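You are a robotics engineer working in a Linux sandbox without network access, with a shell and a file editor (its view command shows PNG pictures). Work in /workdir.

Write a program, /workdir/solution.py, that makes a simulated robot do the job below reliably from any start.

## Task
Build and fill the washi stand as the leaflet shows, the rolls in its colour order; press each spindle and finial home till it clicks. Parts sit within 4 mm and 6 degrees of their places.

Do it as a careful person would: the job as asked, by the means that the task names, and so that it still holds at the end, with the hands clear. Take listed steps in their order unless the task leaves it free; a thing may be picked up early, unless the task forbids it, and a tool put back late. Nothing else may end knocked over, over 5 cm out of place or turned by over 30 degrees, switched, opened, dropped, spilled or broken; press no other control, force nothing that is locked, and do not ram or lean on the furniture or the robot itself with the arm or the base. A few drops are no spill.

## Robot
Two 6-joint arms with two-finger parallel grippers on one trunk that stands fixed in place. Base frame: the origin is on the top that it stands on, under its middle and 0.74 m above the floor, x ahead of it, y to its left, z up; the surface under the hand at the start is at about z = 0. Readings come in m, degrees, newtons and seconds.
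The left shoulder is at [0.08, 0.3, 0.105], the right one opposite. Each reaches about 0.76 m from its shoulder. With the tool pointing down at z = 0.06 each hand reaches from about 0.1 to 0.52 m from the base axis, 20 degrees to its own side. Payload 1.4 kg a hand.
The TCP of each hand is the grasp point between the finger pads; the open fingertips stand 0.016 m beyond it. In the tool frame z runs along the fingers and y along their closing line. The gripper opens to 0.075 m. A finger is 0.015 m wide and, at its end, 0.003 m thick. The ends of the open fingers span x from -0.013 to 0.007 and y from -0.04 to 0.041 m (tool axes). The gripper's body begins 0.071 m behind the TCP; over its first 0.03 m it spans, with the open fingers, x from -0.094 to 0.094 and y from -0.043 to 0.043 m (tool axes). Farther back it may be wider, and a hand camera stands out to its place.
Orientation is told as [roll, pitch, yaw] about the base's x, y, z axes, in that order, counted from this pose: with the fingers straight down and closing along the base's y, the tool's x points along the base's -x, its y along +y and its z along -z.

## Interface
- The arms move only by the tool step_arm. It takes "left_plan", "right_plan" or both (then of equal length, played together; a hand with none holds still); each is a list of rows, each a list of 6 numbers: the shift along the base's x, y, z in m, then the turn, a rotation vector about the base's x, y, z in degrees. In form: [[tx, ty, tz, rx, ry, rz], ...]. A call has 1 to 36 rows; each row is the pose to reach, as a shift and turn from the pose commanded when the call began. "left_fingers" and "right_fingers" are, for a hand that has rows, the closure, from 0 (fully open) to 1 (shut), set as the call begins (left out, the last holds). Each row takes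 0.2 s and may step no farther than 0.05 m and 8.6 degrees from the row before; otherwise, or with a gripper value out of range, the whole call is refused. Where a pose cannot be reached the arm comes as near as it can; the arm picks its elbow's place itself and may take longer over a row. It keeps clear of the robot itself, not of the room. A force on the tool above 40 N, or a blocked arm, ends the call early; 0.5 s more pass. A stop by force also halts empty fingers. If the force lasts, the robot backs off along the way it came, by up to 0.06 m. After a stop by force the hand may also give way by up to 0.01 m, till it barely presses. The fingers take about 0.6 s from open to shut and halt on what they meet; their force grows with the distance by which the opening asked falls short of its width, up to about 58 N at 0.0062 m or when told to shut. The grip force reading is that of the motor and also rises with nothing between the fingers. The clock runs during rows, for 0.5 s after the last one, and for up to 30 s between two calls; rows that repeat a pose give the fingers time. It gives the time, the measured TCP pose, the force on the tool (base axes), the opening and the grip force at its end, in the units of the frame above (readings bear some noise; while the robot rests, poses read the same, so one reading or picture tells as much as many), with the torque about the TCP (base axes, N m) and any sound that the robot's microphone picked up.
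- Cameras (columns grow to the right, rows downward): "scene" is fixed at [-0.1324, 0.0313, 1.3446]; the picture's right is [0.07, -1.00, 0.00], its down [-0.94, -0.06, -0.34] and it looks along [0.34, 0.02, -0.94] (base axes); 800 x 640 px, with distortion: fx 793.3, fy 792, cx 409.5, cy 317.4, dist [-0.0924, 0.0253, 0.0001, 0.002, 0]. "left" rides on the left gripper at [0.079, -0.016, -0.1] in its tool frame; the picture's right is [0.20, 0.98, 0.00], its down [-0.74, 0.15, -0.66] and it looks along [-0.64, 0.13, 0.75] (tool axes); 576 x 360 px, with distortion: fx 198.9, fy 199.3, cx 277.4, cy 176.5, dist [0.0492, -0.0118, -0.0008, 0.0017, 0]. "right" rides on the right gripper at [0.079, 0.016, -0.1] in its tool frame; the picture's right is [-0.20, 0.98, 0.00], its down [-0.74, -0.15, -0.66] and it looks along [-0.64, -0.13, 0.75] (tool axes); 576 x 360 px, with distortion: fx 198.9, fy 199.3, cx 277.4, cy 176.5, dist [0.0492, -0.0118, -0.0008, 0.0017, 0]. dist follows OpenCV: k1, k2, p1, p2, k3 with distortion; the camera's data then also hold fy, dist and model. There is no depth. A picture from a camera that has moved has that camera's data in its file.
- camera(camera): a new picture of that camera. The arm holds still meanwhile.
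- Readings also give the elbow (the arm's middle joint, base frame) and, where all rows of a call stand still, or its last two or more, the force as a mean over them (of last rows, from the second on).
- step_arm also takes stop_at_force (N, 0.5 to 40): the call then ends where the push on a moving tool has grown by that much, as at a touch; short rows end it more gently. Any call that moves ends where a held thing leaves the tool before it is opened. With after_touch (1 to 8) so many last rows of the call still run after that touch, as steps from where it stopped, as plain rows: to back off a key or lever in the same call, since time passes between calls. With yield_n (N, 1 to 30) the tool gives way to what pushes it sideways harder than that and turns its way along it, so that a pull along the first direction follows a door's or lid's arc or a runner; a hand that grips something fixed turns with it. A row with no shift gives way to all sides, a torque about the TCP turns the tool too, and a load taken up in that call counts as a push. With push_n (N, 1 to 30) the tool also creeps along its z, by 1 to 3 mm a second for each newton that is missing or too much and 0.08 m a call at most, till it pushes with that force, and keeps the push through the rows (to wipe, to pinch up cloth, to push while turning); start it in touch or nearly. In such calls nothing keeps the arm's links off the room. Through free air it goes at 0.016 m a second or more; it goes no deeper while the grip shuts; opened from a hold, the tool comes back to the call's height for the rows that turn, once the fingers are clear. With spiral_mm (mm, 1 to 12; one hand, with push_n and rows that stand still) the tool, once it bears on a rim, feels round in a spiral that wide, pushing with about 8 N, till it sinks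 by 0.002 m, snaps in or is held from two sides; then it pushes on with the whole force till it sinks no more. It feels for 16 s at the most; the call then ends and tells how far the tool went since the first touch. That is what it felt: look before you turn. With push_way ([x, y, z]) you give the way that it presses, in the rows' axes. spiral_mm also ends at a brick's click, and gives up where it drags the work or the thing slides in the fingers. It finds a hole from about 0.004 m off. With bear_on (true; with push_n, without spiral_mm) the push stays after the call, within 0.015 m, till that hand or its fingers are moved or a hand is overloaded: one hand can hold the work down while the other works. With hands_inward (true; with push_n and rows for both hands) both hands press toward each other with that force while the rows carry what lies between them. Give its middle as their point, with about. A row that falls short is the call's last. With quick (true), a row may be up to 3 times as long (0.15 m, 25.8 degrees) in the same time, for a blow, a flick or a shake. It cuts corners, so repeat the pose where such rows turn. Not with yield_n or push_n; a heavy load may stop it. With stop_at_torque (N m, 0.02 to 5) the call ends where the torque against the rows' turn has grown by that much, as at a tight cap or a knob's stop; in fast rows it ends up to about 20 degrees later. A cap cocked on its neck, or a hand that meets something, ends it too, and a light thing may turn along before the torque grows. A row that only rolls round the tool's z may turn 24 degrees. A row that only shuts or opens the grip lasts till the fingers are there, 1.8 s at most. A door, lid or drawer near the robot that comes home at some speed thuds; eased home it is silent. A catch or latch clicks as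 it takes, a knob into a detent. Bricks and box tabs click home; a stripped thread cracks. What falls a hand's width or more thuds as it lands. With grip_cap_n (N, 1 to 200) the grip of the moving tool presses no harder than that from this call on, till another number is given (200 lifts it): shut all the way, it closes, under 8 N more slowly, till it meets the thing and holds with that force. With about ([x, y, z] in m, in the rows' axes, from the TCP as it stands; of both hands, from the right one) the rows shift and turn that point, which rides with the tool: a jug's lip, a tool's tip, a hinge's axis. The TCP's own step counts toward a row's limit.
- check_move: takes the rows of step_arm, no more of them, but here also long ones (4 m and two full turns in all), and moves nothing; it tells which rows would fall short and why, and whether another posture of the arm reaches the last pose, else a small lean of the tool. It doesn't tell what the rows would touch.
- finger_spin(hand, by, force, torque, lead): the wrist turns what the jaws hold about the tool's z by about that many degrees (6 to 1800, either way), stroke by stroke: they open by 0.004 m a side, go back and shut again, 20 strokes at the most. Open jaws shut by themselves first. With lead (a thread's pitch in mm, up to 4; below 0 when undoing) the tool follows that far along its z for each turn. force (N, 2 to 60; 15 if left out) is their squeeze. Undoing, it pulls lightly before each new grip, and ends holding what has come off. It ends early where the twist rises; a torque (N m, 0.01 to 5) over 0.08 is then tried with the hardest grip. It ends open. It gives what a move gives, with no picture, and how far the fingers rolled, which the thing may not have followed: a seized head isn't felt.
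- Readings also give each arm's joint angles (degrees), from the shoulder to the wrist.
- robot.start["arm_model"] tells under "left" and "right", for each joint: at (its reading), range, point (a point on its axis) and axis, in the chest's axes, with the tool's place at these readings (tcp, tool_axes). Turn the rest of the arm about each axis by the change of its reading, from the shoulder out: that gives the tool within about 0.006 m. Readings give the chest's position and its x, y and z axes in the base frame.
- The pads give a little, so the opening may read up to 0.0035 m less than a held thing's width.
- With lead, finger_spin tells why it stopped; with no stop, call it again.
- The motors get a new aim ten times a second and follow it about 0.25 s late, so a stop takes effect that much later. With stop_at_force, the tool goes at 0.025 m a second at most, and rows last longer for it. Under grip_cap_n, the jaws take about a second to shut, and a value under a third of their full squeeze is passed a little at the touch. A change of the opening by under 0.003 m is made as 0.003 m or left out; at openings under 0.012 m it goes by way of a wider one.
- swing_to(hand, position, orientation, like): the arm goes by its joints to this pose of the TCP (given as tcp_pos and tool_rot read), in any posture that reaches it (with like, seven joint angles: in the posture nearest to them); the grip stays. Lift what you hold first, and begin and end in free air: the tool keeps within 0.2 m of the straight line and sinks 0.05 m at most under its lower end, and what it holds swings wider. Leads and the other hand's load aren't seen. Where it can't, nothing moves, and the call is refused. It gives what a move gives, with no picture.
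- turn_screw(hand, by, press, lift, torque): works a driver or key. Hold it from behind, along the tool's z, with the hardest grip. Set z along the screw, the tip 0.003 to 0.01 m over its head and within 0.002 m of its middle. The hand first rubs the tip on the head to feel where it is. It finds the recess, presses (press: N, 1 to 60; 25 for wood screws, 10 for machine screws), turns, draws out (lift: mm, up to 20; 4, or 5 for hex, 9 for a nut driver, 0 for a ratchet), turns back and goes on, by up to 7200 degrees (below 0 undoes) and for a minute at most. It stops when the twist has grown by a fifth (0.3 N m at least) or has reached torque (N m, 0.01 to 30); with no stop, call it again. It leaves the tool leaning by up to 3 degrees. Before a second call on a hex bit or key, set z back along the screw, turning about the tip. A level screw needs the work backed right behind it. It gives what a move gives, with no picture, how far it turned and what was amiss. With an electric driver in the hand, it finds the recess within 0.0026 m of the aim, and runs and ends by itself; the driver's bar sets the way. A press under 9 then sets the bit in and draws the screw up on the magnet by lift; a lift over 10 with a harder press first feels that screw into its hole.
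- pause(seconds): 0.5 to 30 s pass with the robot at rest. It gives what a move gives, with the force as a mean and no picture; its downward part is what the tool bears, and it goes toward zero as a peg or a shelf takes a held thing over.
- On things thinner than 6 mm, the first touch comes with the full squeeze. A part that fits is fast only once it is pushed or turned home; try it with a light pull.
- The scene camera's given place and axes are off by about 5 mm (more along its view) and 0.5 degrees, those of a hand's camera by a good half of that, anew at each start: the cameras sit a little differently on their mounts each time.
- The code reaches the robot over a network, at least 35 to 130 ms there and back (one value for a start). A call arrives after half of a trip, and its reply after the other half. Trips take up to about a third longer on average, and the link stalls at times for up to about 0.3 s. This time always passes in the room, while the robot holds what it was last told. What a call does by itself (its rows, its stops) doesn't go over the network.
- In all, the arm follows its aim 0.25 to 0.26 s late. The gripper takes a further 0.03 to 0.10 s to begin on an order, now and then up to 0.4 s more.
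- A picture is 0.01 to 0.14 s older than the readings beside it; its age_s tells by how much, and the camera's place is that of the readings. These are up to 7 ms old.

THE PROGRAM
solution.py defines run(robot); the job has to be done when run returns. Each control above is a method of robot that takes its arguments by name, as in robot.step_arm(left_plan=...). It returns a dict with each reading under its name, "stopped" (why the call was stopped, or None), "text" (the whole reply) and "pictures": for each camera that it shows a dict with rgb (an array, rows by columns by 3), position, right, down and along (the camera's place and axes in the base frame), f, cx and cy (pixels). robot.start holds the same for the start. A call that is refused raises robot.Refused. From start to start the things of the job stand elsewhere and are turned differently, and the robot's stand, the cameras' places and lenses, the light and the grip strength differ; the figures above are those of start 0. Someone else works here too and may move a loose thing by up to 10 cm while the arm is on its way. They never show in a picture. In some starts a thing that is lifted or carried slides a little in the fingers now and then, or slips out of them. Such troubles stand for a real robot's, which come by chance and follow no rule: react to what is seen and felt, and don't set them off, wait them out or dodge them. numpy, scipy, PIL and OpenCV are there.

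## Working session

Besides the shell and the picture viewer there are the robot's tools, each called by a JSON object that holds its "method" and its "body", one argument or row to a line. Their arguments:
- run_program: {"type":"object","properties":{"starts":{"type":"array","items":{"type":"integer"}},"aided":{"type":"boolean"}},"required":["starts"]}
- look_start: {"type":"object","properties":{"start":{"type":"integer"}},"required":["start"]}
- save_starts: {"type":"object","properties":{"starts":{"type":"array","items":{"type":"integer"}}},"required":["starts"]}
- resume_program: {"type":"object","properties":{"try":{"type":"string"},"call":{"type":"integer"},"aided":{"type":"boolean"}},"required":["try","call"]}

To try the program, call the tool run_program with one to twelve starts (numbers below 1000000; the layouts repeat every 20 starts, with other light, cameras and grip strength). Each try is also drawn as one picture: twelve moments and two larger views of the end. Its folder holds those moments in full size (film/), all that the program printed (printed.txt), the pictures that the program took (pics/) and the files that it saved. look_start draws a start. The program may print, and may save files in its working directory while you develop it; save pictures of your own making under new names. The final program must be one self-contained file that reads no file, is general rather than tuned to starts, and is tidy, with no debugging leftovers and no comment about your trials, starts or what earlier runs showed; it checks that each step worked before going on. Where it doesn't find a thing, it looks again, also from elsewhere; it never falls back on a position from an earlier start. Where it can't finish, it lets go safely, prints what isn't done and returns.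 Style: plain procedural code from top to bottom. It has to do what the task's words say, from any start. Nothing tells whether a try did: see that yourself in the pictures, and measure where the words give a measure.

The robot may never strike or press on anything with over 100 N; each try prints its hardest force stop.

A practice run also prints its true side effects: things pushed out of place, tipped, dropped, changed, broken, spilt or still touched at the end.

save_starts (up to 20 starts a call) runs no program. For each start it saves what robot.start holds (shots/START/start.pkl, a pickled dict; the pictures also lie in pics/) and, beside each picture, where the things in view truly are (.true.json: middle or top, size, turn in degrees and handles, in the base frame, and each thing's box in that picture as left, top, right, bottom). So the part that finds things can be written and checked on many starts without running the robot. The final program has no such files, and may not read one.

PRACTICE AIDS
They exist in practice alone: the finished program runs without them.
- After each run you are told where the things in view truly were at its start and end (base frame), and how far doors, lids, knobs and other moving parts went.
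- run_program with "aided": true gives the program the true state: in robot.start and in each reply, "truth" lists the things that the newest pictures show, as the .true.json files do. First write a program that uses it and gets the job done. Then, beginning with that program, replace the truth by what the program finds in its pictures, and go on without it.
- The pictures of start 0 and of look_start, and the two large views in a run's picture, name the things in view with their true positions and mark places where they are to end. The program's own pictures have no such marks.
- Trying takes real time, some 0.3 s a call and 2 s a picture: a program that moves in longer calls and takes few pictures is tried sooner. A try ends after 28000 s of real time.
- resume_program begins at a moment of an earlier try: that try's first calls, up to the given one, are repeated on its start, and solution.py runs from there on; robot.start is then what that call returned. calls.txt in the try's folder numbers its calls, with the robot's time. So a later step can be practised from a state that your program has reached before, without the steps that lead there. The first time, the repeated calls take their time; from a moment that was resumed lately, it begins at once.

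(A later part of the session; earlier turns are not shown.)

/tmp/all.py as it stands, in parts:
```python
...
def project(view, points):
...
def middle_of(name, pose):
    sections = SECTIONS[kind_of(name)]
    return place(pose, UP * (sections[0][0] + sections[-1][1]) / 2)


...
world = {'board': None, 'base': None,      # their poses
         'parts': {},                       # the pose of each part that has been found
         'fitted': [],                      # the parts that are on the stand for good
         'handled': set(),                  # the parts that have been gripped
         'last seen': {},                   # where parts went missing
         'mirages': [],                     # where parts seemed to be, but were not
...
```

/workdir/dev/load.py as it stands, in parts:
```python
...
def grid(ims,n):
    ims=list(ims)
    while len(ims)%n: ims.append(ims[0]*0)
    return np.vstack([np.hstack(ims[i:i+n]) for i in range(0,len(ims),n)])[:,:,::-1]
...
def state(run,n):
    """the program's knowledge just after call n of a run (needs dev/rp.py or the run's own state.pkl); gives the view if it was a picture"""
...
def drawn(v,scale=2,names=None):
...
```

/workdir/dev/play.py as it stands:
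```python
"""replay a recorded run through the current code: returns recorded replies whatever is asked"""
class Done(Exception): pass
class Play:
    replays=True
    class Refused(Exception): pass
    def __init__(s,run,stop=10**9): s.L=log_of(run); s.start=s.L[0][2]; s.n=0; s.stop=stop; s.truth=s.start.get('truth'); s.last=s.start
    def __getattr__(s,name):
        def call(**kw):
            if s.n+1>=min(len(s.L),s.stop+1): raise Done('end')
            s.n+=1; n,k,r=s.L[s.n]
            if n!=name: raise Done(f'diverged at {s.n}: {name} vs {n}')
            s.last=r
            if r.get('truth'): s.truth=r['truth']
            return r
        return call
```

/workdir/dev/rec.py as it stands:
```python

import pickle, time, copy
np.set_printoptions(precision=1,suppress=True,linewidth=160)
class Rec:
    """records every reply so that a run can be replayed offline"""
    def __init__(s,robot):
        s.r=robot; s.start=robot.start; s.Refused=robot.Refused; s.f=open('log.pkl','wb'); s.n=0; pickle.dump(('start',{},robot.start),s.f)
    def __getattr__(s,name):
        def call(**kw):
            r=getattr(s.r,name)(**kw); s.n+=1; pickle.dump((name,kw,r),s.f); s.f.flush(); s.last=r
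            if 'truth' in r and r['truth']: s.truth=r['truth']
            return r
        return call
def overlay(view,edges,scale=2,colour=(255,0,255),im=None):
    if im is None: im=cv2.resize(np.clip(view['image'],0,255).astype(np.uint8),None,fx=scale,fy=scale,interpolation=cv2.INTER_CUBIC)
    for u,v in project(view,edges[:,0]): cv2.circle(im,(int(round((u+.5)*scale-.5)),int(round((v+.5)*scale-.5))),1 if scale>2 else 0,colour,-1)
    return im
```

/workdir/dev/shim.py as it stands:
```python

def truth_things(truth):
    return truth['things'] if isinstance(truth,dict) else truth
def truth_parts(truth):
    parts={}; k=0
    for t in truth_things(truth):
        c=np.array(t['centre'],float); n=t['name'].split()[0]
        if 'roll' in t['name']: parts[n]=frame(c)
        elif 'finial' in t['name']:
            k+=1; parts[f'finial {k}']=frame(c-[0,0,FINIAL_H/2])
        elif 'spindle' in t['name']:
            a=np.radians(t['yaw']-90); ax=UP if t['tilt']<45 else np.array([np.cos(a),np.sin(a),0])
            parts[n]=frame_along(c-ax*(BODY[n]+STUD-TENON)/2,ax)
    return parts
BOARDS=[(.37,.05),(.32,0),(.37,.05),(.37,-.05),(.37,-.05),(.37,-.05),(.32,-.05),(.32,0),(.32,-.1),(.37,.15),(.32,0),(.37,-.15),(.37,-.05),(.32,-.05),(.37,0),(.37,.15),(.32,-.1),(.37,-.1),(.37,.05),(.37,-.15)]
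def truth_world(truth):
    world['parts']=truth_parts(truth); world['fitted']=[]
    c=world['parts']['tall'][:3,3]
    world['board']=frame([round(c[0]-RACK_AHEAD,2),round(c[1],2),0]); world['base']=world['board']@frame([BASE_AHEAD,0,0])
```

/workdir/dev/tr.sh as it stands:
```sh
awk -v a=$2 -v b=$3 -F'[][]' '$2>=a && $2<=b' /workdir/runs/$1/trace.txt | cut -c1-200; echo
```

{"method": "run_program", "body": {
  "starts": [200,201,202,203,204,205,206,207,208,209,210,211]
}}

```text
start 200: the program ran to its end; ended at 878 s after 593 calls; force stops 0; side effects: none; picture: runs/041_start200/film.png
truly, at the start (base frame, m): pink washi roll middle [0.393, 0.138, 0.015], turned 109.0 degrees; red washi roll middle [0.471, 0.395, 0.013], turned 11.0 degrees; orange washi roll middle [0.357, -0.281, 0.015], turned 11.0 degrees; yellow washi roll middle [0.27, 0.222, 0.015], turned 132.0 degrees; green washi roll middle [0.494, -0.128, 0.015], turned -5.0 degrees; teal washi roll middle [0.398, -0.024, 0.015], turned -98.0 degrees; blue washi roll middle [0.196, 0.231, 0.012], turned -16.0 degrees; purple washi roll middle [0.171, -0.037, 0.008], turned -93.0 degrees; black washi roll middle [0.273, -0.295, 0.013], turned 31.0 degrees; white washi roll middle [0.459, 0.241, 0.015], turned -8.0 degrees; short beech spindle middle [0.433, -0.133, 0.02], turned -89.0 degrees; walnut finial middle [0.237, 0.409, 0.012], turned -144.0 degrees; medium beech spindle middle [0.375, 0.254, 0.02], turned -164.0 degrees; walnut finial middle [0.109, -0.116, 0.012], turned 28.0 degrees; tall beech spindle middle [0.475, 0.05, 0.06], turned 90.0 degrees; walnut finial middle [0.37, -0.111, 0.019], turned 83.0 degrees
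truly, at the end (base frame, m): pink washi roll middle [0.295, 0.13, 0.037], turned 100.0 degrees; red washi roll middle [0.294, 0.129, 0.052], turned -49.0 degrees; orange washi roll middle [0.294, 0.049, 0.037], turned -78.0 degrees; yellow washi roll middle [0.295, 0.052, 0.052], turned 103.0 degrees; green washi roll middle [0.294, 0.049, 0.067], turned -104.0 degrees; teal washi roll middle [0.294, -0.029, 0.037], turned 142.0 degrees; blue washi roll middle [0.295, -0.027, 0.052], turned 155.0 degrees; purple washi roll middle [0.294, -0.027, 0.067], turned -63.0 degrees; black washi roll middle [0.295, -0.029, 0.082], turned -9.0 degrees; white washi roll middle [0.294, -0.027, 0.097], turned 82.0 degrees; walnut finial middle [0.295, -0.028, 0.12], turned 84.0 degrees; walnut finial middle [0.295, 0.05, 0.09], turned -153.0 degrees; tall beech spindle middle [0.295, -0.028, 0.066], turned 71.0 degrees; walnut finial middle [0.295, 0.128, 0.075], turned 102.0 degrees; folded red t-shirt middle [0.2, -0.687, 0.035], turned -89.0 degrees; marble base middle [0.295, 0.05, 0.018], turned -90.0 degrees
[55] short: the fingers do not get down round it
[592] The stand is built and filled.

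start 201: the program ran to its end; ended at 1515 s after 907 calls; force stops 0; side effects: none; picture: runs/041_start201/film.png
truly, at the start (base frame, m): pink washi roll middle [0.327, -0.181, 0.015], turned 123.0 degrees; red washi roll middle [0.326, 0.359, 0.011], turned -148.0 degrees; orange washi roll middle [0.142, -0.062, 0.011], turned 66.0 degrees; yellow washi roll middle [0.15, 0.178, 0.012], turned 50.0 degrees; green washi roll middle [0.453, -0.211, 0.015], turned 156.0 degrees; teal washi roll middle [0.376, 0.15, 0.015], turned -29.0 degrees; blue washi roll middle [0.251, 0.355, 0.012], turned 69.0 degrees; purple washi roll middle [0.223, -0.32, 0.015], turned 120.0 degrees; black washi roll middle [0.023, -0.143, 0.008], turned 73.0 degrees; white washi roll middle [0.3, 0.18, 0.015], turned -75.0 degrees; short beech spindle middle [0.466, 0.049, 0.02], turned -19.0 degrees; walnut finial middle [0.436, 0.336, 0.019], turned -36.0 degrees; medium beech spindle middle [0.473, 0.003, 0.02], turned 161.0 degrees; walnut finial middle [0.223, -0.157, 0.019], turned -151.0 degrees; tall beech spindle middle [0.425, 0.0, 0.06], turned 90.0 degrees; walnut finial middle [0.376, -0.029, 0.019], turned 85.0 degrees
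truly, at the end (base frame, m): yellow washi roll middle [0.246, 0.001, 0.052], turned 0.0 degrees; green washi roll middle [0.245, -0.001, 0.067], turned -154.0 degrees; teal washi roll middle [0.244, -0.077, 0.037], turned 70.0 degrees; blue washi roll middle [0.245, -0.077, 0.052], turned -81.0 degrees; purple washi roll middle [0.247, -0.079, 0.067], turned -60.0 degrees; black washi roll middle [0.246, -0.078, 0.082], turned -163.0 degrees; white washi roll middle [0.245, -0.077, 0.097], turned 30.0 degrees; walnut finial middle [0.245, -0.078, 0.12], turned 105.0 degrees; walnut finial middle [0.245, 0.0, 0.09], turned 93.0 degrees; marble base middle [0.245, 0.0, 0.018], turned -90.0 degrees; tape project board middle [0.32, 0.0, 0.012], turned -90.0 degrees; folded red t-shirt middle [0.15, -0.737, 0.035], turned -89.0 degrees; folded green t-shirt middle [0.158, -0.736, 0.014], turned -91.0 degrees; keepsake box middle [0.115, -0.735, 0.015], turned -90.0 degrees; yellow t-shirt middle [0.485, -0.676, 0.028], its own corners (two of the hem, then the upper outer ends) [[0.422, -0.658, 0.002], [0.451, -0.745, 0.002], [0.481, -0.772, 0.001], [0.441, -0.594, 0.001]], the middle of its top edge [0.585, -0.697, 0.002], 20% lying open
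[518] black: it could not be made out from close by
[906] The stand is built and filled.

start 202: the program ran to its end; ended at 840 s after 545 calls; force stops 0; side effects: none; picture: runs/041_start202/film.png
truly, at the start (base frame, m): pink washi roll middle [0.35, -0.13, 0.015], turned 164.0 degrees; red washi roll middle [0.385, 0.409, 0.011], turned 169.0 degrees; orange washi roll middle [0.107, -0.15, 0.008], turned -76.0 degrees; yellow washi roll middle [0.536, 0.347, 0.013], turned 56.0 degrees; green washi roll middle [0.418, -0.036, 0.015], turned -112.0 degrees; teal washi roll middle [0.496, 0.27, 0.015], turned 28.0 degrees; blue washi roll middle [0.236, 0.319, 0.015], turned -127.0 degrees; purple washi roll middle [0.35, -0.289, 0.015], turned -16.0 degrees; black washi roll middle [0.198, -0.237, 0.012], turned 68.0 degrees; white washi roll middle [0.35, 0.23, 0.015], turned -75.0 degrees; short beech spindle middle [0.375, 0.166, 0.02], turned 179.0 degrees; walnut finial middle [0.341, 0.331, 0.019], turned 63.0 degrees; medium beech spindle middle [0.423, -0.141, 0.02], turned -168.0 degrees; walnut finial middle [0.198, -0.037, 0.016], turned 154.0 degrees; tall beech spindle middle [0.475, 0.05, 0.06], turned 90.0 degrees; walnut finial middle [0.492, -0.076, 0.019], turned 84.0 degrees
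truly, at the end (base frame, m): pink washi roll middle [0.296, 0.13, 0.037], turned 54.0 degrees; red washi roll middle [0.294, 0.128, 0.052], turned 38.0 degrees; orange washi roll middle [0.295, 0.052, 0.037], turned 94.0 degrees; yellow washi roll middle [0.295, 0.051, 0.052], turned -14.0 degrees; green washi roll middle [0.295, 0.051, 0.067], turned -78.0 degrees; teal washi roll middle [0.296, -0.027, 0.037], turned -31.0 degrees; blue washi roll middle [0.295, -0.027, 0.052], turned 170.0 degrees; purple washi roll middle [0.295, -0.028, 0.067], turned -56.0 degrees; black washi roll middle [0.294, -0.029, 0.082], turned -2.0 degrees; white washi roll middle [0.296, -0.028, 0.097], turned 14.0 degrees; walnut finial middle [0.295, -0.028, 0.12], turned 133.0 degrees; walnut finial middle [0.295, 0.128, 0.075], turned 111.0 degrees; walnut finial middle [0.295, 0.05, 0.09], turned -14.0 degrees; marble base middle [0.295, 0.05, 0.018], turned -90.0 degrees; folded red t-shirt middle [0.2, -0.687, 0.035], turned -89.0 degrees; folded green t-shirt middle [0.208, -0.686, 0.014], turned -91.0 degrees
[67] medium: it is not where it was
[544] The stand is built and filled.

start 203: the program ran to its end; ended at 889 s after 616 calls; force stops 0; side effects: none; picture: runs/041_start203/film.png
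truly, at the start (base frame, m): pink washi roll middle [0.36, -0.212, 0.015], turned 174.0 degrees; red washi roll middle [0.195, 0.14, 0.012], turned -90.0 degrees; orange washi roll middle [0.202, -0.142, 0.013], turned 82.0 degrees; yellow washi roll middle [0.256, 0.305, 0.012], turned -42.0 degrees; green washi roll middle [0.49, -0.192, 0.015], turned 144.0 degrees; teal washi roll middle [0.419, 0.108, 0.015], turned -91.0 degrees; blue washi roll middle [0.374, 0.285, 0.015], turned 17.0 degrees; purple washi roll middle [0.213, -0.363, 0.015], turned -32.0 degrees; black washi roll middle [0.383, -0.303, 0.015], turned -130.0 degrees; white washi roll middle [0.35, 0.13, 0.015], turned -75.0 degrees; short beech spindle middle [0.368, -0.152, 0.02], turned 177.0 degrees; walnut finial middle [0.26, 0.116, 0.019], turned -173.0 degrees; medium beech spindle middle [0.392, 0.055, 0.02], turned -168.0 degrees; walnut finial middle [0.268, -0.466, 0.012], turned 34.0 degrees; tall beech spindle middle [0.475, -0.05, 0.06], turned 90.0 degrees; walnut finial middle [0.486, -0.267, 0.019], turned 92.0 degrees
truly, at the end (base frame, m): pink washi roll middle [0.294, 0.027, 0.037], turned 74.0 degrees; red washi roll middle [0.294, 0.027, 0.052], turned -46.0 degrees; orange washi roll middle [0.295, -0.05, 0.037], turned -116.0 degrees; yellow washi roll middle [0.295, -0.049, 0.052], turned -24.0 degrees; green washi roll middle [0.294, -0.051, 0.067], turned -175.0 degrees; teal washi roll middle [0.295, -0.127, 0.037], turned -140.0 degrees; blue washi roll middle [0.295, -0.127, 0.052], turned -23.0 degrees; purple washi roll middle [0.294, -0.127, 0.067], turned 39.0 degrees; black washi roll middle [0.294, -0.129, 0.082], turned -80.0 degrees; white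 washi roll middle [0.296, -0.129, 0.097], turned -85.0 degrees; short beech spindle middle [0.295, 0.028, 0.044], turned 166.0 degrees; walnut finial middle [0.295, 0.028, 0.075], turned 171.0 degrees; walnut finial middle [0.295, -0.128, 0.12], turned 103.0 degrees; walnut finial middle [0.295, -0.05, 0.09], turned -10.0 degrees; marble base middle [0.295, -0.05, 0.018], turned -90.0 degrees; tape project board middle [0.37, -0.05, 0.012], turned -90.0 degrees
[615] The stand is built and filled.

start 204: the program ran to its end; ended at 854 s after 579 calls; force stops 0; side effects: none; picture: runs/041_start204/film.png
truly, at the start (base frame, m): pink washi roll middle [0.35, -0.23, 0.015], turned 164.0 degrees; red washi roll middle [0.268, 0.117, 0.015], turned 174.0 degrees; orange washi roll middle [0.369, -0.33, 0.015], turned -85.0 degrees; yellow washi roll middle [0.266, 0.249, 0.015], turned 47.0 degrees; green washi roll middle [0.494, -0.199, 0.015], turned 68.0 degrees; teal washi roll middle [0.355, 0.165, 0.015], turned 129.0 degrees; blue washi roll middle [0.202, 0.175, 0.013], turned 9.0 degrees; purple washi roll middle [0.381, -0.409, 0.011], turned 20.0 degrees; black washi roll middle [0.305, -0.326, 0.015], turned -161.0 degrees; white washi roll middle [0.403, -0.005, 0.015], turned -135.0 degrees; short beech spindle middle [0.41, -0.258, 0.02], turned 125.0 degrees; walnut finial middle [0.511, 0.301, 0.016], turned -154.0 degrees; medium beech spindle middle [0.465, 0.078, 0.02], turned -129.0 degrees; walnut finial middle [0.232, -0.381, 0.019], turned 25.0 degrees; tall beech spindle middle [0.475, -0.05, 0.06], turned 90.0 degrees; walnut finial middle [0.392, -0.112, 0.019], turned 78.0 degrees
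truly, at the end (base frame, m): pink washi roll middle [0.294, 0.026, 0.037], turned 71.0 degrees; red washi roll middle [0.295, 0.029, 0.052], turned 174.0 degrees; orange washi roll middle [0.294, -0.051, 0.037], turned -24.0 degrees; yellow washi roll middle [0.294, -0.049, 0.052], turned -2.0 degrees; green washi roll middle [0.294, -0.051, 0.067], turned 108.0 degrees; teal washi roll middle [0.294, -0.129, 0.037], turned 141.0 degrees; blue washi roll middle [0.297, -0.128, 0.052], turned -41.0 degrees; purple washi roll middle [0.294, -0.128, 0.067], turned 154.0 degrees; black washi roll middle [0.296, -0.128, 0.082], turned 10.0 degrees; white washi roll middle [0.295, -0.129, 0.097], turned -142.0 degrees; walnut finial middle [0.295, -0.128, 0.12], turned 98.0 degrees; walnut finial middle [0.295, -0.05, 0.09], turned 89.0 degrees; walnut finial middle [0.295, 0.028, 0.075], turned 99.0 degrees; marble base middle [0.295, -0.05, 0.018], turned -90.0 degrees; tape project board middle [0.37, -0.05, 0.012], turned -90.0 degrees; folded red t-shirt middle [0.2, -0.787, 0.035], turned -89.0 degrees
[407] black: it slipped from the fingers
[578] The stand is built and filled.

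start 205: the program ran to its end; ended at 1086 s after 746 calls; force stops 0; side effects: none; picture: runs/041_start205/film.png
truly, at the start (base frame, m): pink washi roll middle [0.355, -0.213, 0.015], turned 29.0 degrees; red washi roll middle [0.409, 0.238, 0.015], turned 1.0 degrees; orange washi roll middle [0.229, -0.317, 0.015], turned -12.0 degrees; yellow washi roll middle [0.244, 0.182, 0.015], turned -1.0 degrees; green washi roll middle [0.388, -0.12, 0.015], turned -124.0 degrees; teal washi roll middle [0.496, 0.146, 0.015], turned -63.0 degrees; blue washi roll middle [0.201, -0.071, 0.013], turned -12.0 degrees; purple washi roll middle [0.271, -0.408, 0.011], turned -85.0 degrees; black washi roll middle [0.306, -0.3, 0.015], turned -178.0 degrees; white washi roll middle [0.35, 0.13, 0.015], turned -75.0 degrees; short beech spindle middle [0.379, 0.002, 0.02], turned 0.0 degrees; walnut finial middle [0.233, 0.304, 0.015], turned -134.0 degrees; medium beech spindle middle [0.428, 0.054, 0.02], turned 152.0 degrees; walnut finial middle [0.428, -0.339, 0.019], turned 165.0 degrees; tall beech spindle middle [0.475, -0.05, 0.06], turned 90.0 degrees; walnut finial middle [0.395, -0.05, 0.019], turned 90.0 degrees
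truly, at the end (base frame, m): pink washi roll middle [0.296, 0.028, 0.037], turned -81.0 degrees; red washi roll middle [0.295, 0.029, 0.052], turned 170.0 degrees; orange washi roll middle [0.296, -0.052, 0.037], turned 37.0 degrees; yellow washi roll middle [0.295, -0.049, 0.052], turned -160.0 degrees; green washi roll middle [0.296, -0.051, 0.067], turned 126.0 degrees; teal washi roll middle [0.295, -0.127, 0.037], turned -111.0 degrees; blue washi roll middle [0.295, -0.127, 0.052], turned -73.0 degrees; purple washi roll middle [0.296, -0.129, 0.067], turned 45.0 degrees; black washi roll middle [0.295, -0.127, 0.082], turned -144.0 degrees; white washi roll middle [0.296, -0.128, 0.097], turned 34.0 degrees; walnut finial middle [0.296, -0.05, 0.09], turned 94.0 degrees; medium beech spindle middle [0.296, -0.05, 0.051], turned 171.0 degrees; walnut finial middle [0.296, -0.128, 0.12], turned -16.0 degrees; tall beech spindle middle [0.296, -0.128, 0.066], turned 72.0 degrees; walnut finial middle [0.296, 0.028, 0.075], turned 101.0 degrees; marble base middle [0.296, -0.05, 0.018], turned -90.0 degrees
[292] green: it is not where it was
[643] finial 2: it does not go in
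[745] The stand is built and filled.

start 206: the program ran to its end; ended at 917 s after 624 calls; force stops 0; side effects: none; picture: runs/041_start206/film.png
truly, at the start (base frame, m): pink washi roll middle [0.3, -0.23, 0.015], turned 164.0 degrees; red washi roll middle [0.3, 0.241, 0.015], turned 14.0 degrees; orange washi roll middle [0.343, -0.455, 0.008], turned 34.0 degrees; yellow washi roll middle [0.223, 0.151, 0.015], turned 6.0 degrees; green washi roll middle [0.438, -0.261, 0.015], turned -165.0 degrees; teal washi roll middle [0.367, 0.117, 0.015], turned 144.0 degrees; blue washi roll middle [0.418, 0.296, 0.013], turned -122.0 degrees; black washi roll middle [0.314, -0.35, 0.015], turned 114.0 degrees; white washi roll middle [0.341, -0.006, 0.015], turned -152.0 degrees; short beech spindle middle [0.425, 0.077, 0.02], turned -91.0 degrees; walnut finial middle [0.144, 0.093, 0.015], turned -115.0 degrees; medium beech spindle middle [0.327, -0.118, 0.02], turned 175.0 degrees; walnut finial middle [0.239, -0.326, 0.019], turned 115.0 degrees; tall beech spindle middle [0.425, -0.05, 0.06], turned 90.0 degrees; walnut finial middle [0.361, -0.177, 0.019], turned 65.0 degrees; washi stand leaflet middle [0.592, -0.101, 0.133], turned -91.0 degrees
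truly, at the end (base frame, m): pink washi roll middle [0.244, 0.027, 0.037], turned 60.0 degrees; red washi roll middle [0.245, 0.03, 0.052], turned -28.0 degrees; orange washi roll middle [0.245, -0.052, 0.037], turned 133.0 degrees; yellow washi roll middle [0.244, -0.051, 0.052], turned -144.0 degrees; green washi roll middle [0.245, -0.051, 0.067], turned -113.0 degrees; teal washi roll middle [0.244, -0.129, 0.037], turned 15.0 degrees; blue washi roll middle [0.245, -0.127, 0.052], turned 107.0 degrees; purple washi roll middle [0.245, -0.129, 0.067], turned 34.0 degrees; black washi roll middle [0.245, -0.127, 0.082], turned -176.0 degrees; white washi roll middle [0.246, -0.129, 0.097], turned 78.0 degrees; short beech spindle middle [0.245, 0.028, 0.044], turned -162.0 degrees; walnut finial middle [0.245, -0.05, 0.09], turned -58.0 degrees; medium beech spindle middle [0.245, -0.05, 0.051], turned -164.0 degrees; walnut finial middle [0.245, 0.028, 0.075], turned -15.0 degrees; tall beech spindle middle [0.245, -0.128, 0.066], turned 119.0 degrees; walnut finial middle [0.245, -0.128, 0.12], turned -25.0 degrees
[56] short: the fingers did not close on it
[136] medium: it slipped from the fingers
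[292] orange: it is not where it was
[623] The stand is built and filled.

start 207: the program ran to its end; ended at 857 s after 595 calls; force stops 0; side effects: none; picture: runs/041_start207/film.png
truly, at the start (base frame, m): pink washi roll middle [0.353, -0.186, 0.015], turned 173.0 degrees; red washi roll middle [0.411, 0.269, 0.015], turned 73.0 degrees; orange washi roll middle [0.157, -0.153, 0.014], turned 75.0 degrees; yellow washi roll middle [0.257, 0.358, 0.011], turned -163.0 degrees; green washi roll middle [0.433, -0.147, 0.015], turned -36.0 degrees; teal washi roll middle [0.404, 0.16, 0.015], turned 126.0 degrees; blue washi roll middle [0.217, 0.226, 0.015], turned -56.0 degrees; purple washi roll middle [0.157, -0.286, 0.014], turned -133.0 degrees; black washi roll middle [0.301, -0.299, 0.015], turned 63.0 degrees; white washi roll middle [0.345, -0.099, 0.015], turned -178.0 degrees; short beech spindle middle [0.384, 0.096, 0.02], turned -153.0 degrees; walnut finial middle [0.485, 0.312, 0.017], turned -102.0 degrees; medium beech spindle middle [0.321, 0.147, 0.02], turned 138.0 degrees; walnut finial middle [0.304, -0.412, 0.012], turned -44.0 degrees; tall beech spindle middle [0.425, 0.0, 0.06], turned 90.0 degrees; walnut finial middle [0.337, 0.062, 0.019], turned -61.0 degrees
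truly, at the end (base frame, m): pink washi roll middle [0.244, 0.078, 0.037], turned -137.0 degrees; red washi roll middle [0.245, 0.078, 0.052], turned 171.0 degrees; orange washi roll middle [0.245, 0.002, 0.037], turned -114.0 degrees; yellow washi roll middle [0.247, 0.0, 0.052], turned 47.0 degrees; green washi roll middle [0.245, 0.001, 0.067], turned 4.0 degrees; teal washi roll middle [0.245, -0.076, 0.037], turned 77.0 degrees; blue washi roll middle [0.246, -0.077, 0.052], turned 27.0 degrees; purple washi roll middle [0.246, -0.078, 0.067], turned -24.0 degrees; black washi roll middle [0.244, -0.077, 0.082], turned -16.0 degrees; white washi roll middle [0.244, -0.078, 0.097], turned 62.0 degrees; walnut finial middle [0.245, 0.0, 0.09], turned -165.0 degrees; medium beech spindle middle [0.245, 0.0, 0.051], turned -157.0 degrees; walnut finial middle [0.245, -0.078, 0.12], turned 17.0 degrees; walnut finial middle [0.245, 0.078, 0.075], turned -50.0 degrees; marble base middle [0.245, 0.0, 0.018], turned -90.0 degrees; tape project board middle [0.32, 0.0, 0.012], turned -90.0 degrees
[594] The stand is built and filled.

start 208: the program ran to its end; ended at 906 s after 563 calls; force stops 0; side effects: none; picture: runs/041_start208/film.png
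truly, at the start (base frame, m): pink washi roll middle [0.416, -0.317, 0.015], turned -119.0 degrees; red washi roll middle [0.152, -0.008, 0.013], turned 38.0 degrees; orange washi roll middle [0.107, -0.159, 0.008], turned -149.0 degrees; yellow washi roll middle [0.255, 0.149, 0.015], turned 6.0 degrees; green washi roll middle [0.366, -0.169, 0.015], turned -47.0 degrees; teal washi roll middle [0.426, 0.105, 0.015], turned 55.0 degrees; blue washi roll middle [0.319, 0.252, 0.012], turned -48.0 degrees; purple washi roll middle [0.358, -0.491, 0.008], turned -104.0 degrees; black washi roll middle [0.38, -0.392, 0.015], turned 122.0 degrees; white washi roll middle [0.3, 0.08, 0.015], turned -75.0 degrees; short beech spindle middle [0.349, -0.039, 0.02], turned -135.0 degrees; walnut finial middle [0.149, 0.203, 0.016], turned -153.0 degrees; medium beech spindle middle [0.385, -0.022, 0.02], turned -175.0 degrees; walnut finial middle [0.155, -0.393, 0.018], turned 147.0 degrees; tall beech spindle middle [0.425, -0.1, 0.06], turned 90.0 degrees; walnut finial middle [0.438, 0.023, 0.019], turned -128.0 degrees
truly, at the end (base frame, m): pink washi roll middle [0.245, -0.023, 0.037], turned -77.0 degrees; red washi roll middle [0.245, -0.024, 0.052], turned -15.0 degrees; orange washi roll middle [0.244, -0.101, 0.037], turned -42.0 degrees; yellow washi roll middle [0.244, -0.101, 0.052], turned -14.0 degrees; green washi roll middle [0.244, -0.1, 0.067], turned 144.0 degrees; teal washi roll middle [0.245, -0.179, 0.037], turned 35.0 degrees; blue washi roll middle [0.245, -0.177, 0.052], turned -41.0 degrees; purple washi roll middle [0.246, -0.179, 0.067], turned -154.0 degrees; black washi roll middle [0.245, -0.179, 0.082], turned -158.0 degrees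; white washi roll middle [0.245, -0.179, 0.097], turned -73.0 degrees; walnut finial middle [0.245, -0.022, 0.075], turned 46.0 degrees; medium beech spindle middle [0.245, -0.1, 0.051], turned 173.0 degrees; walnut finial middle [0.155, -0.393, 0.017], turned 147.0 degrees; tall beech spindle middle [0.245, -0.178, 0.066], turned 100.0 degrees; walnut finial middle [0.438, 0.023, 0.019], turned -128.0 degrees; marble base middle [0.245, -0.1, 0.018], turned -90.0 degrees
[201] pink: it is not where it was
[514] finial 2: it is not where it was
[522] finial 2: it is not where it was
[538] finial 2: it is not where it was
[545] finial 2: it is not where it was
[562] finial 2: it is not where it was
[562] Stopped: finial 2 could not be put in its place. Not done: finial 2, finial 3

start 209: the program ran to its end; ended at 842 s after 548 calls; force stops 0; side effects: none; picture: runs/041_start209/film.png
truly, at the start (base frame, m): pink washi roll middle [0.384, 0.089, 0.015], turned 77.0 degrees; red washi roll middle [0.218, 0.226, 0.015], turned -4.0 degrees; orange washi roll middle [0.422, -0.256, 0.008], turned 159.0 degrees; yellow washi roll middle [0.376, 0.501, 0.012], turned -178.0 degrees; green washi roll middle [0.402, 0.181, 0.015], turned -32.0 degrees; teal washi roll middle [0.501, 0.292, 0.015], turned 46.0 degrees; blue washi roll middle [0.215, 0.142, 0.015], turned -87.0 degrees; purple washi roll middle [0.123, -0.088, 0.008], turned 72.0 degrees; black washi roll middle [0.084, 0.091, 0.008], turned 45.0 degrees; white washi roll middle [0.386, 0.361, 0.015], turned 177.0 degrees; short beech spindle middle [0.434, 0.25, 0.02], turned 106.0 degrees; walnut finial middle [0.459, 0.393, 0.019], turned -79.0 degrees; medium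 beech spindle middle [0.374, 0.0, 0.02], turned 173.0 degrees; walnut finial middle [0.276, -0.159, 0.019], turned 176.0 degrees; tall beech spindle middle [0.475, 0.15, 0.06], turned 90.0 degrees; walnut finial middle [0.369, 0.269, 0.019], turned -179.0 degrees
truly, at the end (base frame, m): pink washi roll middle [0.294, 0.229, 0.037], turned 96.0 degrees; red washi roll middle [0.296, 0.229, 0.052], turned -134.0 degrees; orange washi roll middle [0.295, 0.149, 0.037], turned -151.0 degrees; yellow washi roll middle [0.295, 0.151, 0.052], turned 82.0 degrees; green washi roll middle [0.296, 0.15, 0.067], turned -51.0 degrees; teal washi roll middle [0.295, 0.074, 0.037], turned 135.0 degrees; blue washi roll middle [0.297, 0.073, 0.052], turned -87.0 degrees; purple washi roll middle [0.296, 0.073, 0.067], turned -118.0 degrees; black washi roll middle [0.294, 0.073, 0.082], turned -156.0 degrees; white washi roll middle [0.294, 0.072, 0.097], turned -103.0 degrees; walnut finial middle [0.295, 0.072, 0.12], turned -2.0 degrees; walnut finial middle [0.295, 0.228, 0.075], turned -7.0 degrees; tall beech spindle middle [0.295, 0.072, 0.066], turned 86.0 degrees; walnut finial middle [0.295, 0.15, 0.09], turned -9.0 degrees; folded red t-shirt middle [0.2, -0.587, 0.035], turned -89.0 degrees; folded green t-shirt middle [0.208, -0.586, 0.014], turned -91.0 degrees
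[245] orange: it is not where it was
[547] The stand is built and filled.

start 210: the program ran to its end; ended at 798 s after 559 calls; force stops 0; side effects: none; picture: runs/041_start210/film.png
truly, at the start (base frame, m): pink washi roll middle [0.322, -0.213, 0.015], turned -126.0 degrees; red washi roll middle [0.176, 0.198, 0.015], turned 87.0 degrees; orange washi roll middle [0.099, -0.126, 0.008], turned 89.0 degrees; yellow washi roll middle [0.328, 0.354, 0.012], turned 11.0 degrees; green washi roll middle [0.388, -0.131, 0.015], turned 10.0 degrees; teal washi roll middle [0.424, 0.204, 0.015], turned -163.0 degrees; blue washi roll middle [0.238, 0.348, 0.013], turned -96.0 degrees; black washi roll middle [0.23, -0.258, 0.015], turned -3.0 degrees; white washi roll middle [0.363, 0.115, 0.015], turned -166.0 degrees; short beech spindle middle [0.441, -0.153, 0.02], turned 178.0 degrees; walnut finial middle [0.161, 0.264, 0.019], turned -18.0 degrees; medium beech spindle middle [0.393, -0.203, 0.02], turned -179.0 degrees; walnut finial middle [0.348, -0.333, 0.019], turned 19.0 degrees; tall beech spindle middle [0.425, 0.0, 0.06], turned 90.0 degrees; walnut finial middle [0.333, -0.068, 0.019], turned 103.0 degrees; tape project board middle [0.32, 0.0, 0.012], turned -90.0 degrees
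truly, at the end (base frame, m): pink washi roll middle [0.244, 0.077, 0.037], turned 148.0 degrees; red washi roll middle [0.246, 0.079, 0.052], turned 147.0 degrees; orange washi roll middle [0.245, 0.001, 0.037], turned -101.0 degrees; yellow washi roll middle [0.245, 0.002, 0.052], turned -148.0 degrees; green washi roll middle [0.244, -0.001, 0.067], turned -100.0 degrees; teal washi roll middle [0.245, -0.077, 0.037], turned 138.0 degrees; blue washi roll middle [0.246, -0.077, 0.052], turned 120.0 degrees; purple washi roll middle [0.245, -0.078, 0.067], turned -180.0 degrees; black washi roll middle [0.245, -0.078, 0.082], turned 28.0 degrees; white washi roll middle [0.245, -0.078, 0.097], turned 179.0 degrees; walnut finial middle [0.245, 0.0, 0.09], turned 11.0 degrees; walnut finial middle [0.245, -0.078, 0.12], turned -151.0 degrees; walnut finial middle [0.245, 0.078, 0.075], turned -16.0 degrees; marble base middle [0.245, 0.0, 0.018], turned -90.0 degrees; tape project board middle [0.32, 0.0, 0.012], turned -90.0 degrees; folded red t-shirt middle [0.15, -0.737, 0.035], turned -89.0 degrees
[471] finial 2: it is not where it was
[558] The stand is built and filled.

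start 211: the program ran to its end; ended at 945 s after 648 calls; force stops 0; side effects: none; picture: runs/041_start211/film.png
truly, at the start (base frame, m): pink washi roll middle [0.382, -0.214, 0.015], turned -153.0 degrees; red washi roll middle [0.365, 0.163, 0.015], turned -22.0 degrees; orange washi roll middle [0.248, -0.321, 0.015], turned 118.0 degrees; yellow washi roll middle [0.227, 0.168, 0.015], turned -16.0 degrees; green washi roll middle [0.371, -0.352, 0.015], turned 8.0 degrees; teal washi roll middle [0.484, 0.067, 0.015], turned 22.0 degrees; blue washi roll middle [0.23, 0.059, 0.015], turned -6.0 degrees; purple washi roll middle [0.423, -0.527, 0.008], turned -24.0 degrees; black washi roll middle [0.262, -0.487, 0.015], turned -100.0 degrees; white washi roll middle [0.378, 0.04, 0.015], turned -63.0 degrees; short beech spindle middle [0.445, -0.323, 0.02], turned -72.0 degrees; walnut finial middle [0.431, 0.189, 0.019], turned 119.0 degrees; medium beech spindle middle [0.429, -0.034, 0.02], turned -176.0 degrees; walnut finial middle [0.371, -0.449, 0.019], turned 175.0 degrees; tall beech spindle middle [0.475, -0.15, 0.06], turned 90.0 degrees; walnut finial middle [0.479, -0.021, 0.019], turned -41.0 degrees
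truly, at the end (base frame, m): pink washi roll middle [0.295, -0.073, 0.037], turned -128.0 degrees; red washi roll middle [0.294, -0.073, 0.052], turned -62.0 degrees; orange washi roll middle [0.296, -0.149, 0.037], turned -16.0 degrees; yellow washi roll middle [0.296, -0.151, 0.052], turned -70.0 degrees; green washi roll middle [0.295, -0.151, 0.067], turned 39.0 degrees; teal washi roll middle [0.296, -0.228, 0.037], turned -25.0 degrees; blue washi roll middle [0.295, -0.227, 0.052], turned 73.0 degrees; purple washi roll middle [0.297, -0.227, 0.067], turned 9.0 degrees; black washi roll middle [0.294, -0.228, 0.082], turned 79.0 degrees; white washi roll middle [0.294, -0.229, 0.097], turned 27.0 degrees; short beech spindle middle [0.295, -0.072, 0.044], turned -159.0 degrees; walnut finial middle [0.295, -0.072, 0.075], turned 153.0 degrees; medium beech spindle middle [0.295, -0.15, 0.051], turned 40.0 degrees; walnut finial middle [0.295, -0.228, 0.12], turned -162.0 degrees; tall beech spindle middle [0.295, -0.228, 0.066], turned 100.0 degrees; walnut finial middle [0.295, -0.15, 0.09], turned -41.0 degrees
[124] medium: the fingers do not get down round it
[647] The stand is built and filled.
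```

```bash
cd /workdir; bash dev/tr.sh 041_start208 503 565 | cut -c1-170
```

```text
[503]   HEARD snap None ['add_part', 'press']
[504]   press True lever 0.004 h 0.9 F [-1.6  0.9 11. ] after [ 1.  -0.6  0.9]
[507]    look l 488/0.83 0.4d 1.1mm stand 168/0.85 
[507]    in place finial 1 True 62 m0.87 [0.1 0.1 0.3] c0.91
[507] DONE finial 1 t 122
[509]    look l 420/0.81 0.6d 3.1mm stand 0/0.00 
[509]    spot left  ['finial 2'] missing ['finial 3']
[509]    refit 7 m0.51 c0.79 [ 5.3 10.6 -0. ]
[509]  plan finial 2 0.51 right at [428.8  24.8  18.6] ax [-0.0, 0.0, 1.0] lean 20 w34 o50 
[514]    look r 335/0.90 0.4d 2.3mm stand 0/0.00 
[514]    refit -0 m0.00 c0.00 [0. 0. 0.]
[514]    refit -0 m0.00 c0.00 [0. 0. 0.]
[514]    spot right  ['finial 2'] missing ['finial 3']
[514]    refit 0 m0.33 c0.77 [9.6 4.1 0.1]
[514] !! finial 2: it is not where it was
[517]    look l 422/0.82 0.6d 3.3mm stand 0/0.00 
[517]    spot left  ['finial 2'] missing ['finial 3']
[517]    refit 6 m0.47 c0.79 [ 5.1 10.5 -0. ]
[517]  plan finial 2 0.35 right at [428.8  24.8  18.6] ax [-0.0, 0.0, 1.0] lean 45 w34 o50 
[522]    look r 314/0.56 0.4d 2.3mm stand 0/0.00 
[522]    refit -0 m0.00 c0.00 [0. 0. 0.]
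[522]    refit -0 m0.00 c0.00 [0. 0. 0.]
[522]    spot right  ['finial 2'] missing ['finial 3']
[522]    refit 0 m0.34 c0.47 [ -7.  -16.6  -0.7]
[522] !! finial 2: it is not where it was
[525]    look l 413/0.83 0.5d 2.6mm stand 0/0.00 
[525]    spot left  ['finial 2'] missing ['finial 3']
[525]    refit 7 m0.48 c0.85 [ 5.  10.8 -0. ]
[527]    look l 417/0.84 0.3d 2.2mm stand 21/0.99 
[527]    spot left  ['finial 2'] missing ['finial 3']
[527]    refit 8 m0.52 c0.88 [ 2.6 12.7 -0.1]
[529]    look l 477/0.83 0.4d 1.2mm stand 0/0.00 
[529]    spot left  ['finial 2'] missing ['finial 3']
[529]    refit 10 m0.57 c0.88 [ 1.1  9.4 -0. ]
[531]    look l 476/0.79 0.4d 3.1mm stand 228/0.72 
[531]    spot left  ['finial 2'] missing ['finial 3']
[531]    refit 9 m0.53 c0.91 [ 7.8 15.4 -0.2]
[533]    look l 484/0.86 0.4d 3.4mm stand 0/0.00 
[533]    spot left  ['finial 2', 'finial 3'] missing []
[533]  plan finial 3 0.50 left at [417.5  18.9  34.6] ax [-0.0, 0.0, 1.0] lean -15 w34 o50 RELAY
[538]    look l 384/0.78 0.4d 3.8mm stand 0/0.00 
[538]    refit 5 m0.42 c0.89 [13.4 10.9 -0.1]
[538]    refit 0 m0.51 c0.88 [12.   9.8  0.5]
[538]    spot left  ['finial 2'] missing ['finial 3']
[538]    refit 5 m0.42 c0.89 [13.4 10.9 -0.1]
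[538] !! finial 2: it is not where it was
[540]    look l 401/0.81 0.3d 3.0mm stand 0/0.00 
[540]    spot left  ['finial 2'] missing ['finial 3']
[540]    refit 8 m0.51 c0.83 [ 3.2 10.4 -0.1]
[540]  plan finial 2 0.33 right at [428.4  25.9  18.7] ax [-0.0, 0.0, 1.0] lean 20 w34 o50 
[545]    look r 341/0.90 0.4d 2.7mm stand 0/0.00 
[545]    refit -0 m0.00 c0.00 [0. 0. 0.]
[545]    refit -0 m0.00 c0.00 [0. 0. 0.]
[545]    spot right  ['finial 2'] missing ['finial 3']
[545]    refit 0 m0.36 c0.73 [ 2.1 -0.2  0.1]
[545] !! finial 2: it is not where it was
[549]    look l 417/0.83 0.5d 1.7mm stand 0/0.00 
[549]    spot left  ['finial 2'] missing ['finial 3']
[549]    refit 7 m0.49 c0.85 [ 3.8  9.6 -0.1]
[551]    look l 421/0.85 0.2d 0.9mm stand 23/0.99 
[551]    spot left  ['finial 2'] missing ['finial 3']
[551]    refit 8 m0.50 c0.87 [ 1.3 10.7 -0.1]
[553]    look l 478/0.82 0.3d 0.7mm stand 0/0.00 
[553]    spot left  ['finial 2'] missing ['finial 3']
[553]    refit 8 m0.53 c0.88 [ 0.4  8.2 -0. ]
[555]    look l 474/0.80 0.2d 2.5mm stand 229/0.72 
[555]    spot left  ['finial 2'] missing ['finial 3']
[555]    refit 9 m0.51 c0.92 [ 6.6 14.6 -0.2]
[557]    look l 477/0.86 0.4d 2.8mm stand 0/0.00 
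[557]    spot left  ['finial 2', 'finial 3'] missing []
[557]  plan finial 3 0.50 right at [417.8  19.   34.5] ax [-0.0, 0.0, 1.0] lean 35 w34 o50 RELAY
[562]    look r 430/0.82 0.4d 2.3mm stand 0/0.00 
[562]    refit 0 m0.33 c0.76 [-1.9  2.1 -0. ]
[562]    refit 0 m0.56 c0.75 [ 2.7 -0.6 -8.6]
[562]    spot right  ['finial 2'] missing ['finial 3']
[562]    refit 0 m0.33 c0.76 [-1.9  2.1 -0. ]
[562] !! finial 2: it is not where it was
[562] !! Stopped: finial 2 could not be put in its place. Not done: finial 2, finial 3
[563] cpu {'fit': 59, 'fit_resting': 33, 'spot_parts': 52, 'route': 9, 'look': 33, 'fit_stand': 4, 'follow_stand': 3, 'best_take': 9, 'plan_move': 37, 'measure_hold': 5, 
```

```bash
cd /workdir; grep -n "black\|DONE" runs/041_start201/trace.txt | cut -c1-150 | awk 'NR<70'
```

```text
1:[0]    spot scene  ['purple', 'green', 'pink', 'yellow'] missing ['short', 'medium', 'tall', 'red', 'orange', 'teal', 'blue', 'black', 'white', 'fin
2:[3]    spot scene  ['blue'] missing ['short', 'medium', 'tall', 'red', 'orange', 'teal', 'black', 'white', 'finial 1', 'finial 2', 'finial 3']
7:[11]    spot right  ['red'] missing ['short', 'medium', 'tall', 'orange', 'teal', 'black', 'white', 'finial 1', 'finial 2', 'finial 3']
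12:[20]    spot left  ['white', 'finial 1'] missing ['short', 'medium', 'tall', 'orange', 'teal', 'black', 'finial 2', 'finial 3']
14:[22]    spot left  [] missing ['short', 'medium', 'tall', 'orange', 'teal', 'black', 'finial 2', 'finial 3']
16:[24]    spot left  ['orange'] missing ['short', 'medium', 'tall', 'teal', 'black', 'finial 2', 'finial 3']
18:[26]    spot left  ['teal', 'tall'] missing ['short', 'medium', 'black', 'finial 2', 'finial 3']
20:[29]    spot right  ['tall', 'finial 2'] missing ['short', 'medium', 'black', 'finial 3']
21:[31]    spot scene  [] missing ['short', 'medium', 'black', 'finial 3']
23:[33]    spot right  [] missing ['short', 'medium', 'black', 'finial 3']
25:[36]    spot left  [] missing ['short', 'medium', 'black', 'finial 3']
27:[38]    spot left  [] missing ['short', 'medium', 'black', 'finial 3']
29:[40]    spot left  [] missing ['short', 'medium', 'black', 'finial 3']
31:[42]    spot left  [] missing ['short', 'medium', 'black', 'finial 3']
33:[44]    spot left  ['short', 'medium', 'finial 3'] missing ['black']
35:[47]    spot right  [] missing ['black']
37:[49]    spot right  [] missing ['black']
39:[51]    spot right  [] missing ['black']
41:[54]    spot left  [] missing ['black']
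43:[57]    spot right  [] missing ['black']
45:[59]    spot right  [] missing ['black']
47:[61]    spot right  [] missing ['black']
49:[64]    spot left  [] missing ['black']
51:[66]    spot left  [] missing ['black']
53:[68]    spot left  [] missing ['black']
54:[68]    spot left propped ['black'] missing []
83:[128] DONE tall t 87
119:[204] DONE short t 106
153:[271] DONE medium t 124
168:[297] DONE pink t 128
170:[301]    spot left  ['blue', 'red', 'finial 1'] missing ['black']
183:[319] DONE red t 133
198:[347] DONE orange t 137
200:[349]    spot left  ['yellow'] missing ['black']
201:[349]    spot left  [] missing ['black']
215:[369] DONE yellow t 141
217:[372]    spot right  ['green'] missing ['black']
230:[396] DONE green t 145
232:[400]    spot left  ['teal', 'white'] missing ['black']
245:[425] DONE teal t 149
247:[428]    spot left  ['blue'] missing ['black']
260:[454] DONE blue t 153
262:[457]    spot right  ['purple'] missing ['black']
275:[476] DONE purple t 158
276:[478]    spot scene  [] missing ['black']
278:[480]    spot right  [] missing ['black']
280:[483]    spot left  [] missing ['black']
282:[485]    spot left  [] missing ['black']
284:[487]    spot left  [] missing ['black']
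286:[489]    spot left  [] missing ['black']
288:[491]    spot left  [] missing ['black']
290:[494]    spot right  [] missing ['black']
292:[496]    spot right  [] missing ['black']
294:[498]    spot right  [] missing ['black']
296:[501]    spot left  [] missing ['black']
298:[504]    spot right  [] missing ['black']
300:[506]    spot right  [] missing ['black']
302:[508]    spot right  [] missing ['black']
303:[508]    spot right odd ['black'] missing []
305:[510]    spot right  [] missing ['black']
307:[512]    spot right  [] missing ['black']
309:[514]    spot right  [] missing ['black']
311:[516]    spot right  [] missing ['black']
313:[518]    spot right  [] missing ['black']
314:[518] !! black: it could not be made out from close by
315:[521]    spot scene  [] missing ['black']
317:[523]    spot right  [] missing ['black']
319:[526]    spot left  [] missing ['black']
321:[528]    spot left  [] missing ['black']
```

```bash
cd /workdir; export OMP_NUM_THREADS=1 OPENBLAS_NUM_THREADS=1; (python3 dev/rp.py runs/041_start208/solution.py 041_start208 563 &  python3 dev/rp.py runs/041_start201/solution.py 041_start201 720; wait); grep -n "finial" runs/041_start208/trace.txt | cut -c1-170 | head -30;  grep "black" runs/041_start201/trace.txt | grep -v "\[\] missing" | cut -c1-150 | tail -12
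```

```text
None
end
6:[9]    spot right  ['tall', 'medium', 'short', 'green', 'finial 2'] missing ['pink', 'purple', 'black', 'finial 3']
7:[9]    spot right  [] missing ['pink', 'purple', 'black', 'finial 3']
34:[41]    spot right  ['green', 'tall', 'white', 'short', 'medium', 'finial 2'] missing ['finial 3']
35:[41]    spot right  [] missing ['finial 3']
59:[87]    spot right  ['white', 'tall', 'teal', 'medium', 'finial 2', 'finial 3'] missing []
92:[154]    spot right  ['tall', 'finial 2', 'green'] missing ['finial 3']
93:[154]    spot right  [] missing ['finial 3']
171:[280]    spot left  ['yellow', 'blue', 'white'] missing ['finial 1']
201:[334]    spot left  ['teal', 'finial 2'] missing ['white', 'finial 3']
276:[457]    spot left  ['finial 1'] missing []
277:[457]  plan finial 1 1.01 left at [138.5 203.3  15.7] ax [-0.28, 0.08, 0.96] lean -10 w34 o50 
280:[465]   gripped finial 1 0.0328 off [0.4 0.  0.6]
292:[495]    in place finial 1 True 63 m0.85 [0.1 0.3 0.9] c0.91
293:[499]   gripped finial 1 0.0328 off [ 0.6  0.7 -0.9]
297:[507]    in place finial 1 True 62 m0.87 [0.1 0.1 0.3] c0.91
298:[507] DONE finial 1 t 122
300:[509]    spot left  ['finial 2'] missing ['finial 3']
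302:[509]  plan finial 2 0.51 right at [428.8  24.8  18.6] ax [-0.0, 0.0, 1.0] lean 20 w34 o50 
306:[514]    spot right  ['finial 2'] missing ['finial 3']
308:[514] !! finial 2: it is not where it was
310:[517]    spot left  ['finial 2'] missing ['finial 3']
312:[517]  plan finial 2 0.35 right at [428.8  24.8  18.6] ax [-0.0, 0.0, 1.0] lean 45 w34 o50 
316:[522]    spot right  ['finial 2'] missing ['finial 3']
318:[522] !! finial 2: it is not where it was
320:[525]    spot left  ['finial 2'] missing ['finial 3']
323:[527]    spot left  ['finial 2'] missing ['finial 3']
326:[529]    spot left  ['finial 2'] missing ['finial 3']
329:[531]    spot left  ['finial 2'] missing ['finial 3']
332:[533]    spot left  ['finial 2', 'finial 3'] missing []
333:[533]  plan finial 3 0.50 left at [417.5  18.9  34.6] ax [-0.0, 0.0, 1.0] lean -15 w34 o50 RELAY
[457]    spot right  ['purple'] missing ['black']
[508]    spot right odd ['black'] missing []
[518] !! black: it could not be made out from close by
[558]    spot left propped ['black'] missing []
[599]    spot left propped ['black'] missing []
[640]    spot left propped ['black'] missing []
[687]    spot left  ['black'] missing []
[691]    spot right  ['black'] missing []
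[691]  plan black 0.95 right at [  33.5 -152.9    7.8] ax [0.0, -0.0, 1.0] lean -20 w43 o59 
[699]   gripped black 0.0423 off [-0.2 -0.9 -1.3]
[714]    in place black True 100 m0.88 [0.3 0.7 0.3] c0.45
[714] DONE black t 250
```

```bash
cd /workdir; export OMP_NUM_THREADS=1 OPENBLAS_NUM_THREADS=1; cat > /tmp/a.py <<'E'
exec(open('/workdir/dev/load.py').read())
ims=[]
for n in (87,509,514,533):
    v=state('041_start208',n); im=drawn(v,3)
    print(n,{k:(middle_of(k,p)*1000).round(1) for k,p in world['parts'].items() if 'fin' in k and k not in world['fitted']},world['board'][:3,3])
    u=(project(v,np.array([[0.425,0.02,0.02]]))[0]*3).astype(int); im=np.pad(im,((200,200),(200,200),(0,0)))
    ims.append(im[u[1]:u[1]+400,u[0]:u[0]+400])
cv2.imwrite('/tmp/v.png',grid(ims,2))
E
python3 /tmp/a.py
```

```text
87 {'finial 1': array([138.5, 203.9,  15.7]), 'finial 2': array([429.3,  24.2,  18.6]), 'finial 3': array([422.1,  23.1,  34.5])} [ 0.31 -0.1  -0.  ]
509 {'finial 2': array([428.7,  24.6,  18.8]), 'finial 3': array([416.4,  17.8,  34.6])} [ 0.31 -0.1  -0.  ]
514 {'finial 3': array([416.4,  17.8,  34.6]), 'finial 2': array([428.8,  24.8,  18.6])} [ 0.31 -0.1  -0.  ]
533 {'finial 2': array([428.7,  24.4,  18.7]), 'finial 3': array([416.4,  17.8,  34.6])} [ 0.31 -0.1  -0.  ]
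```

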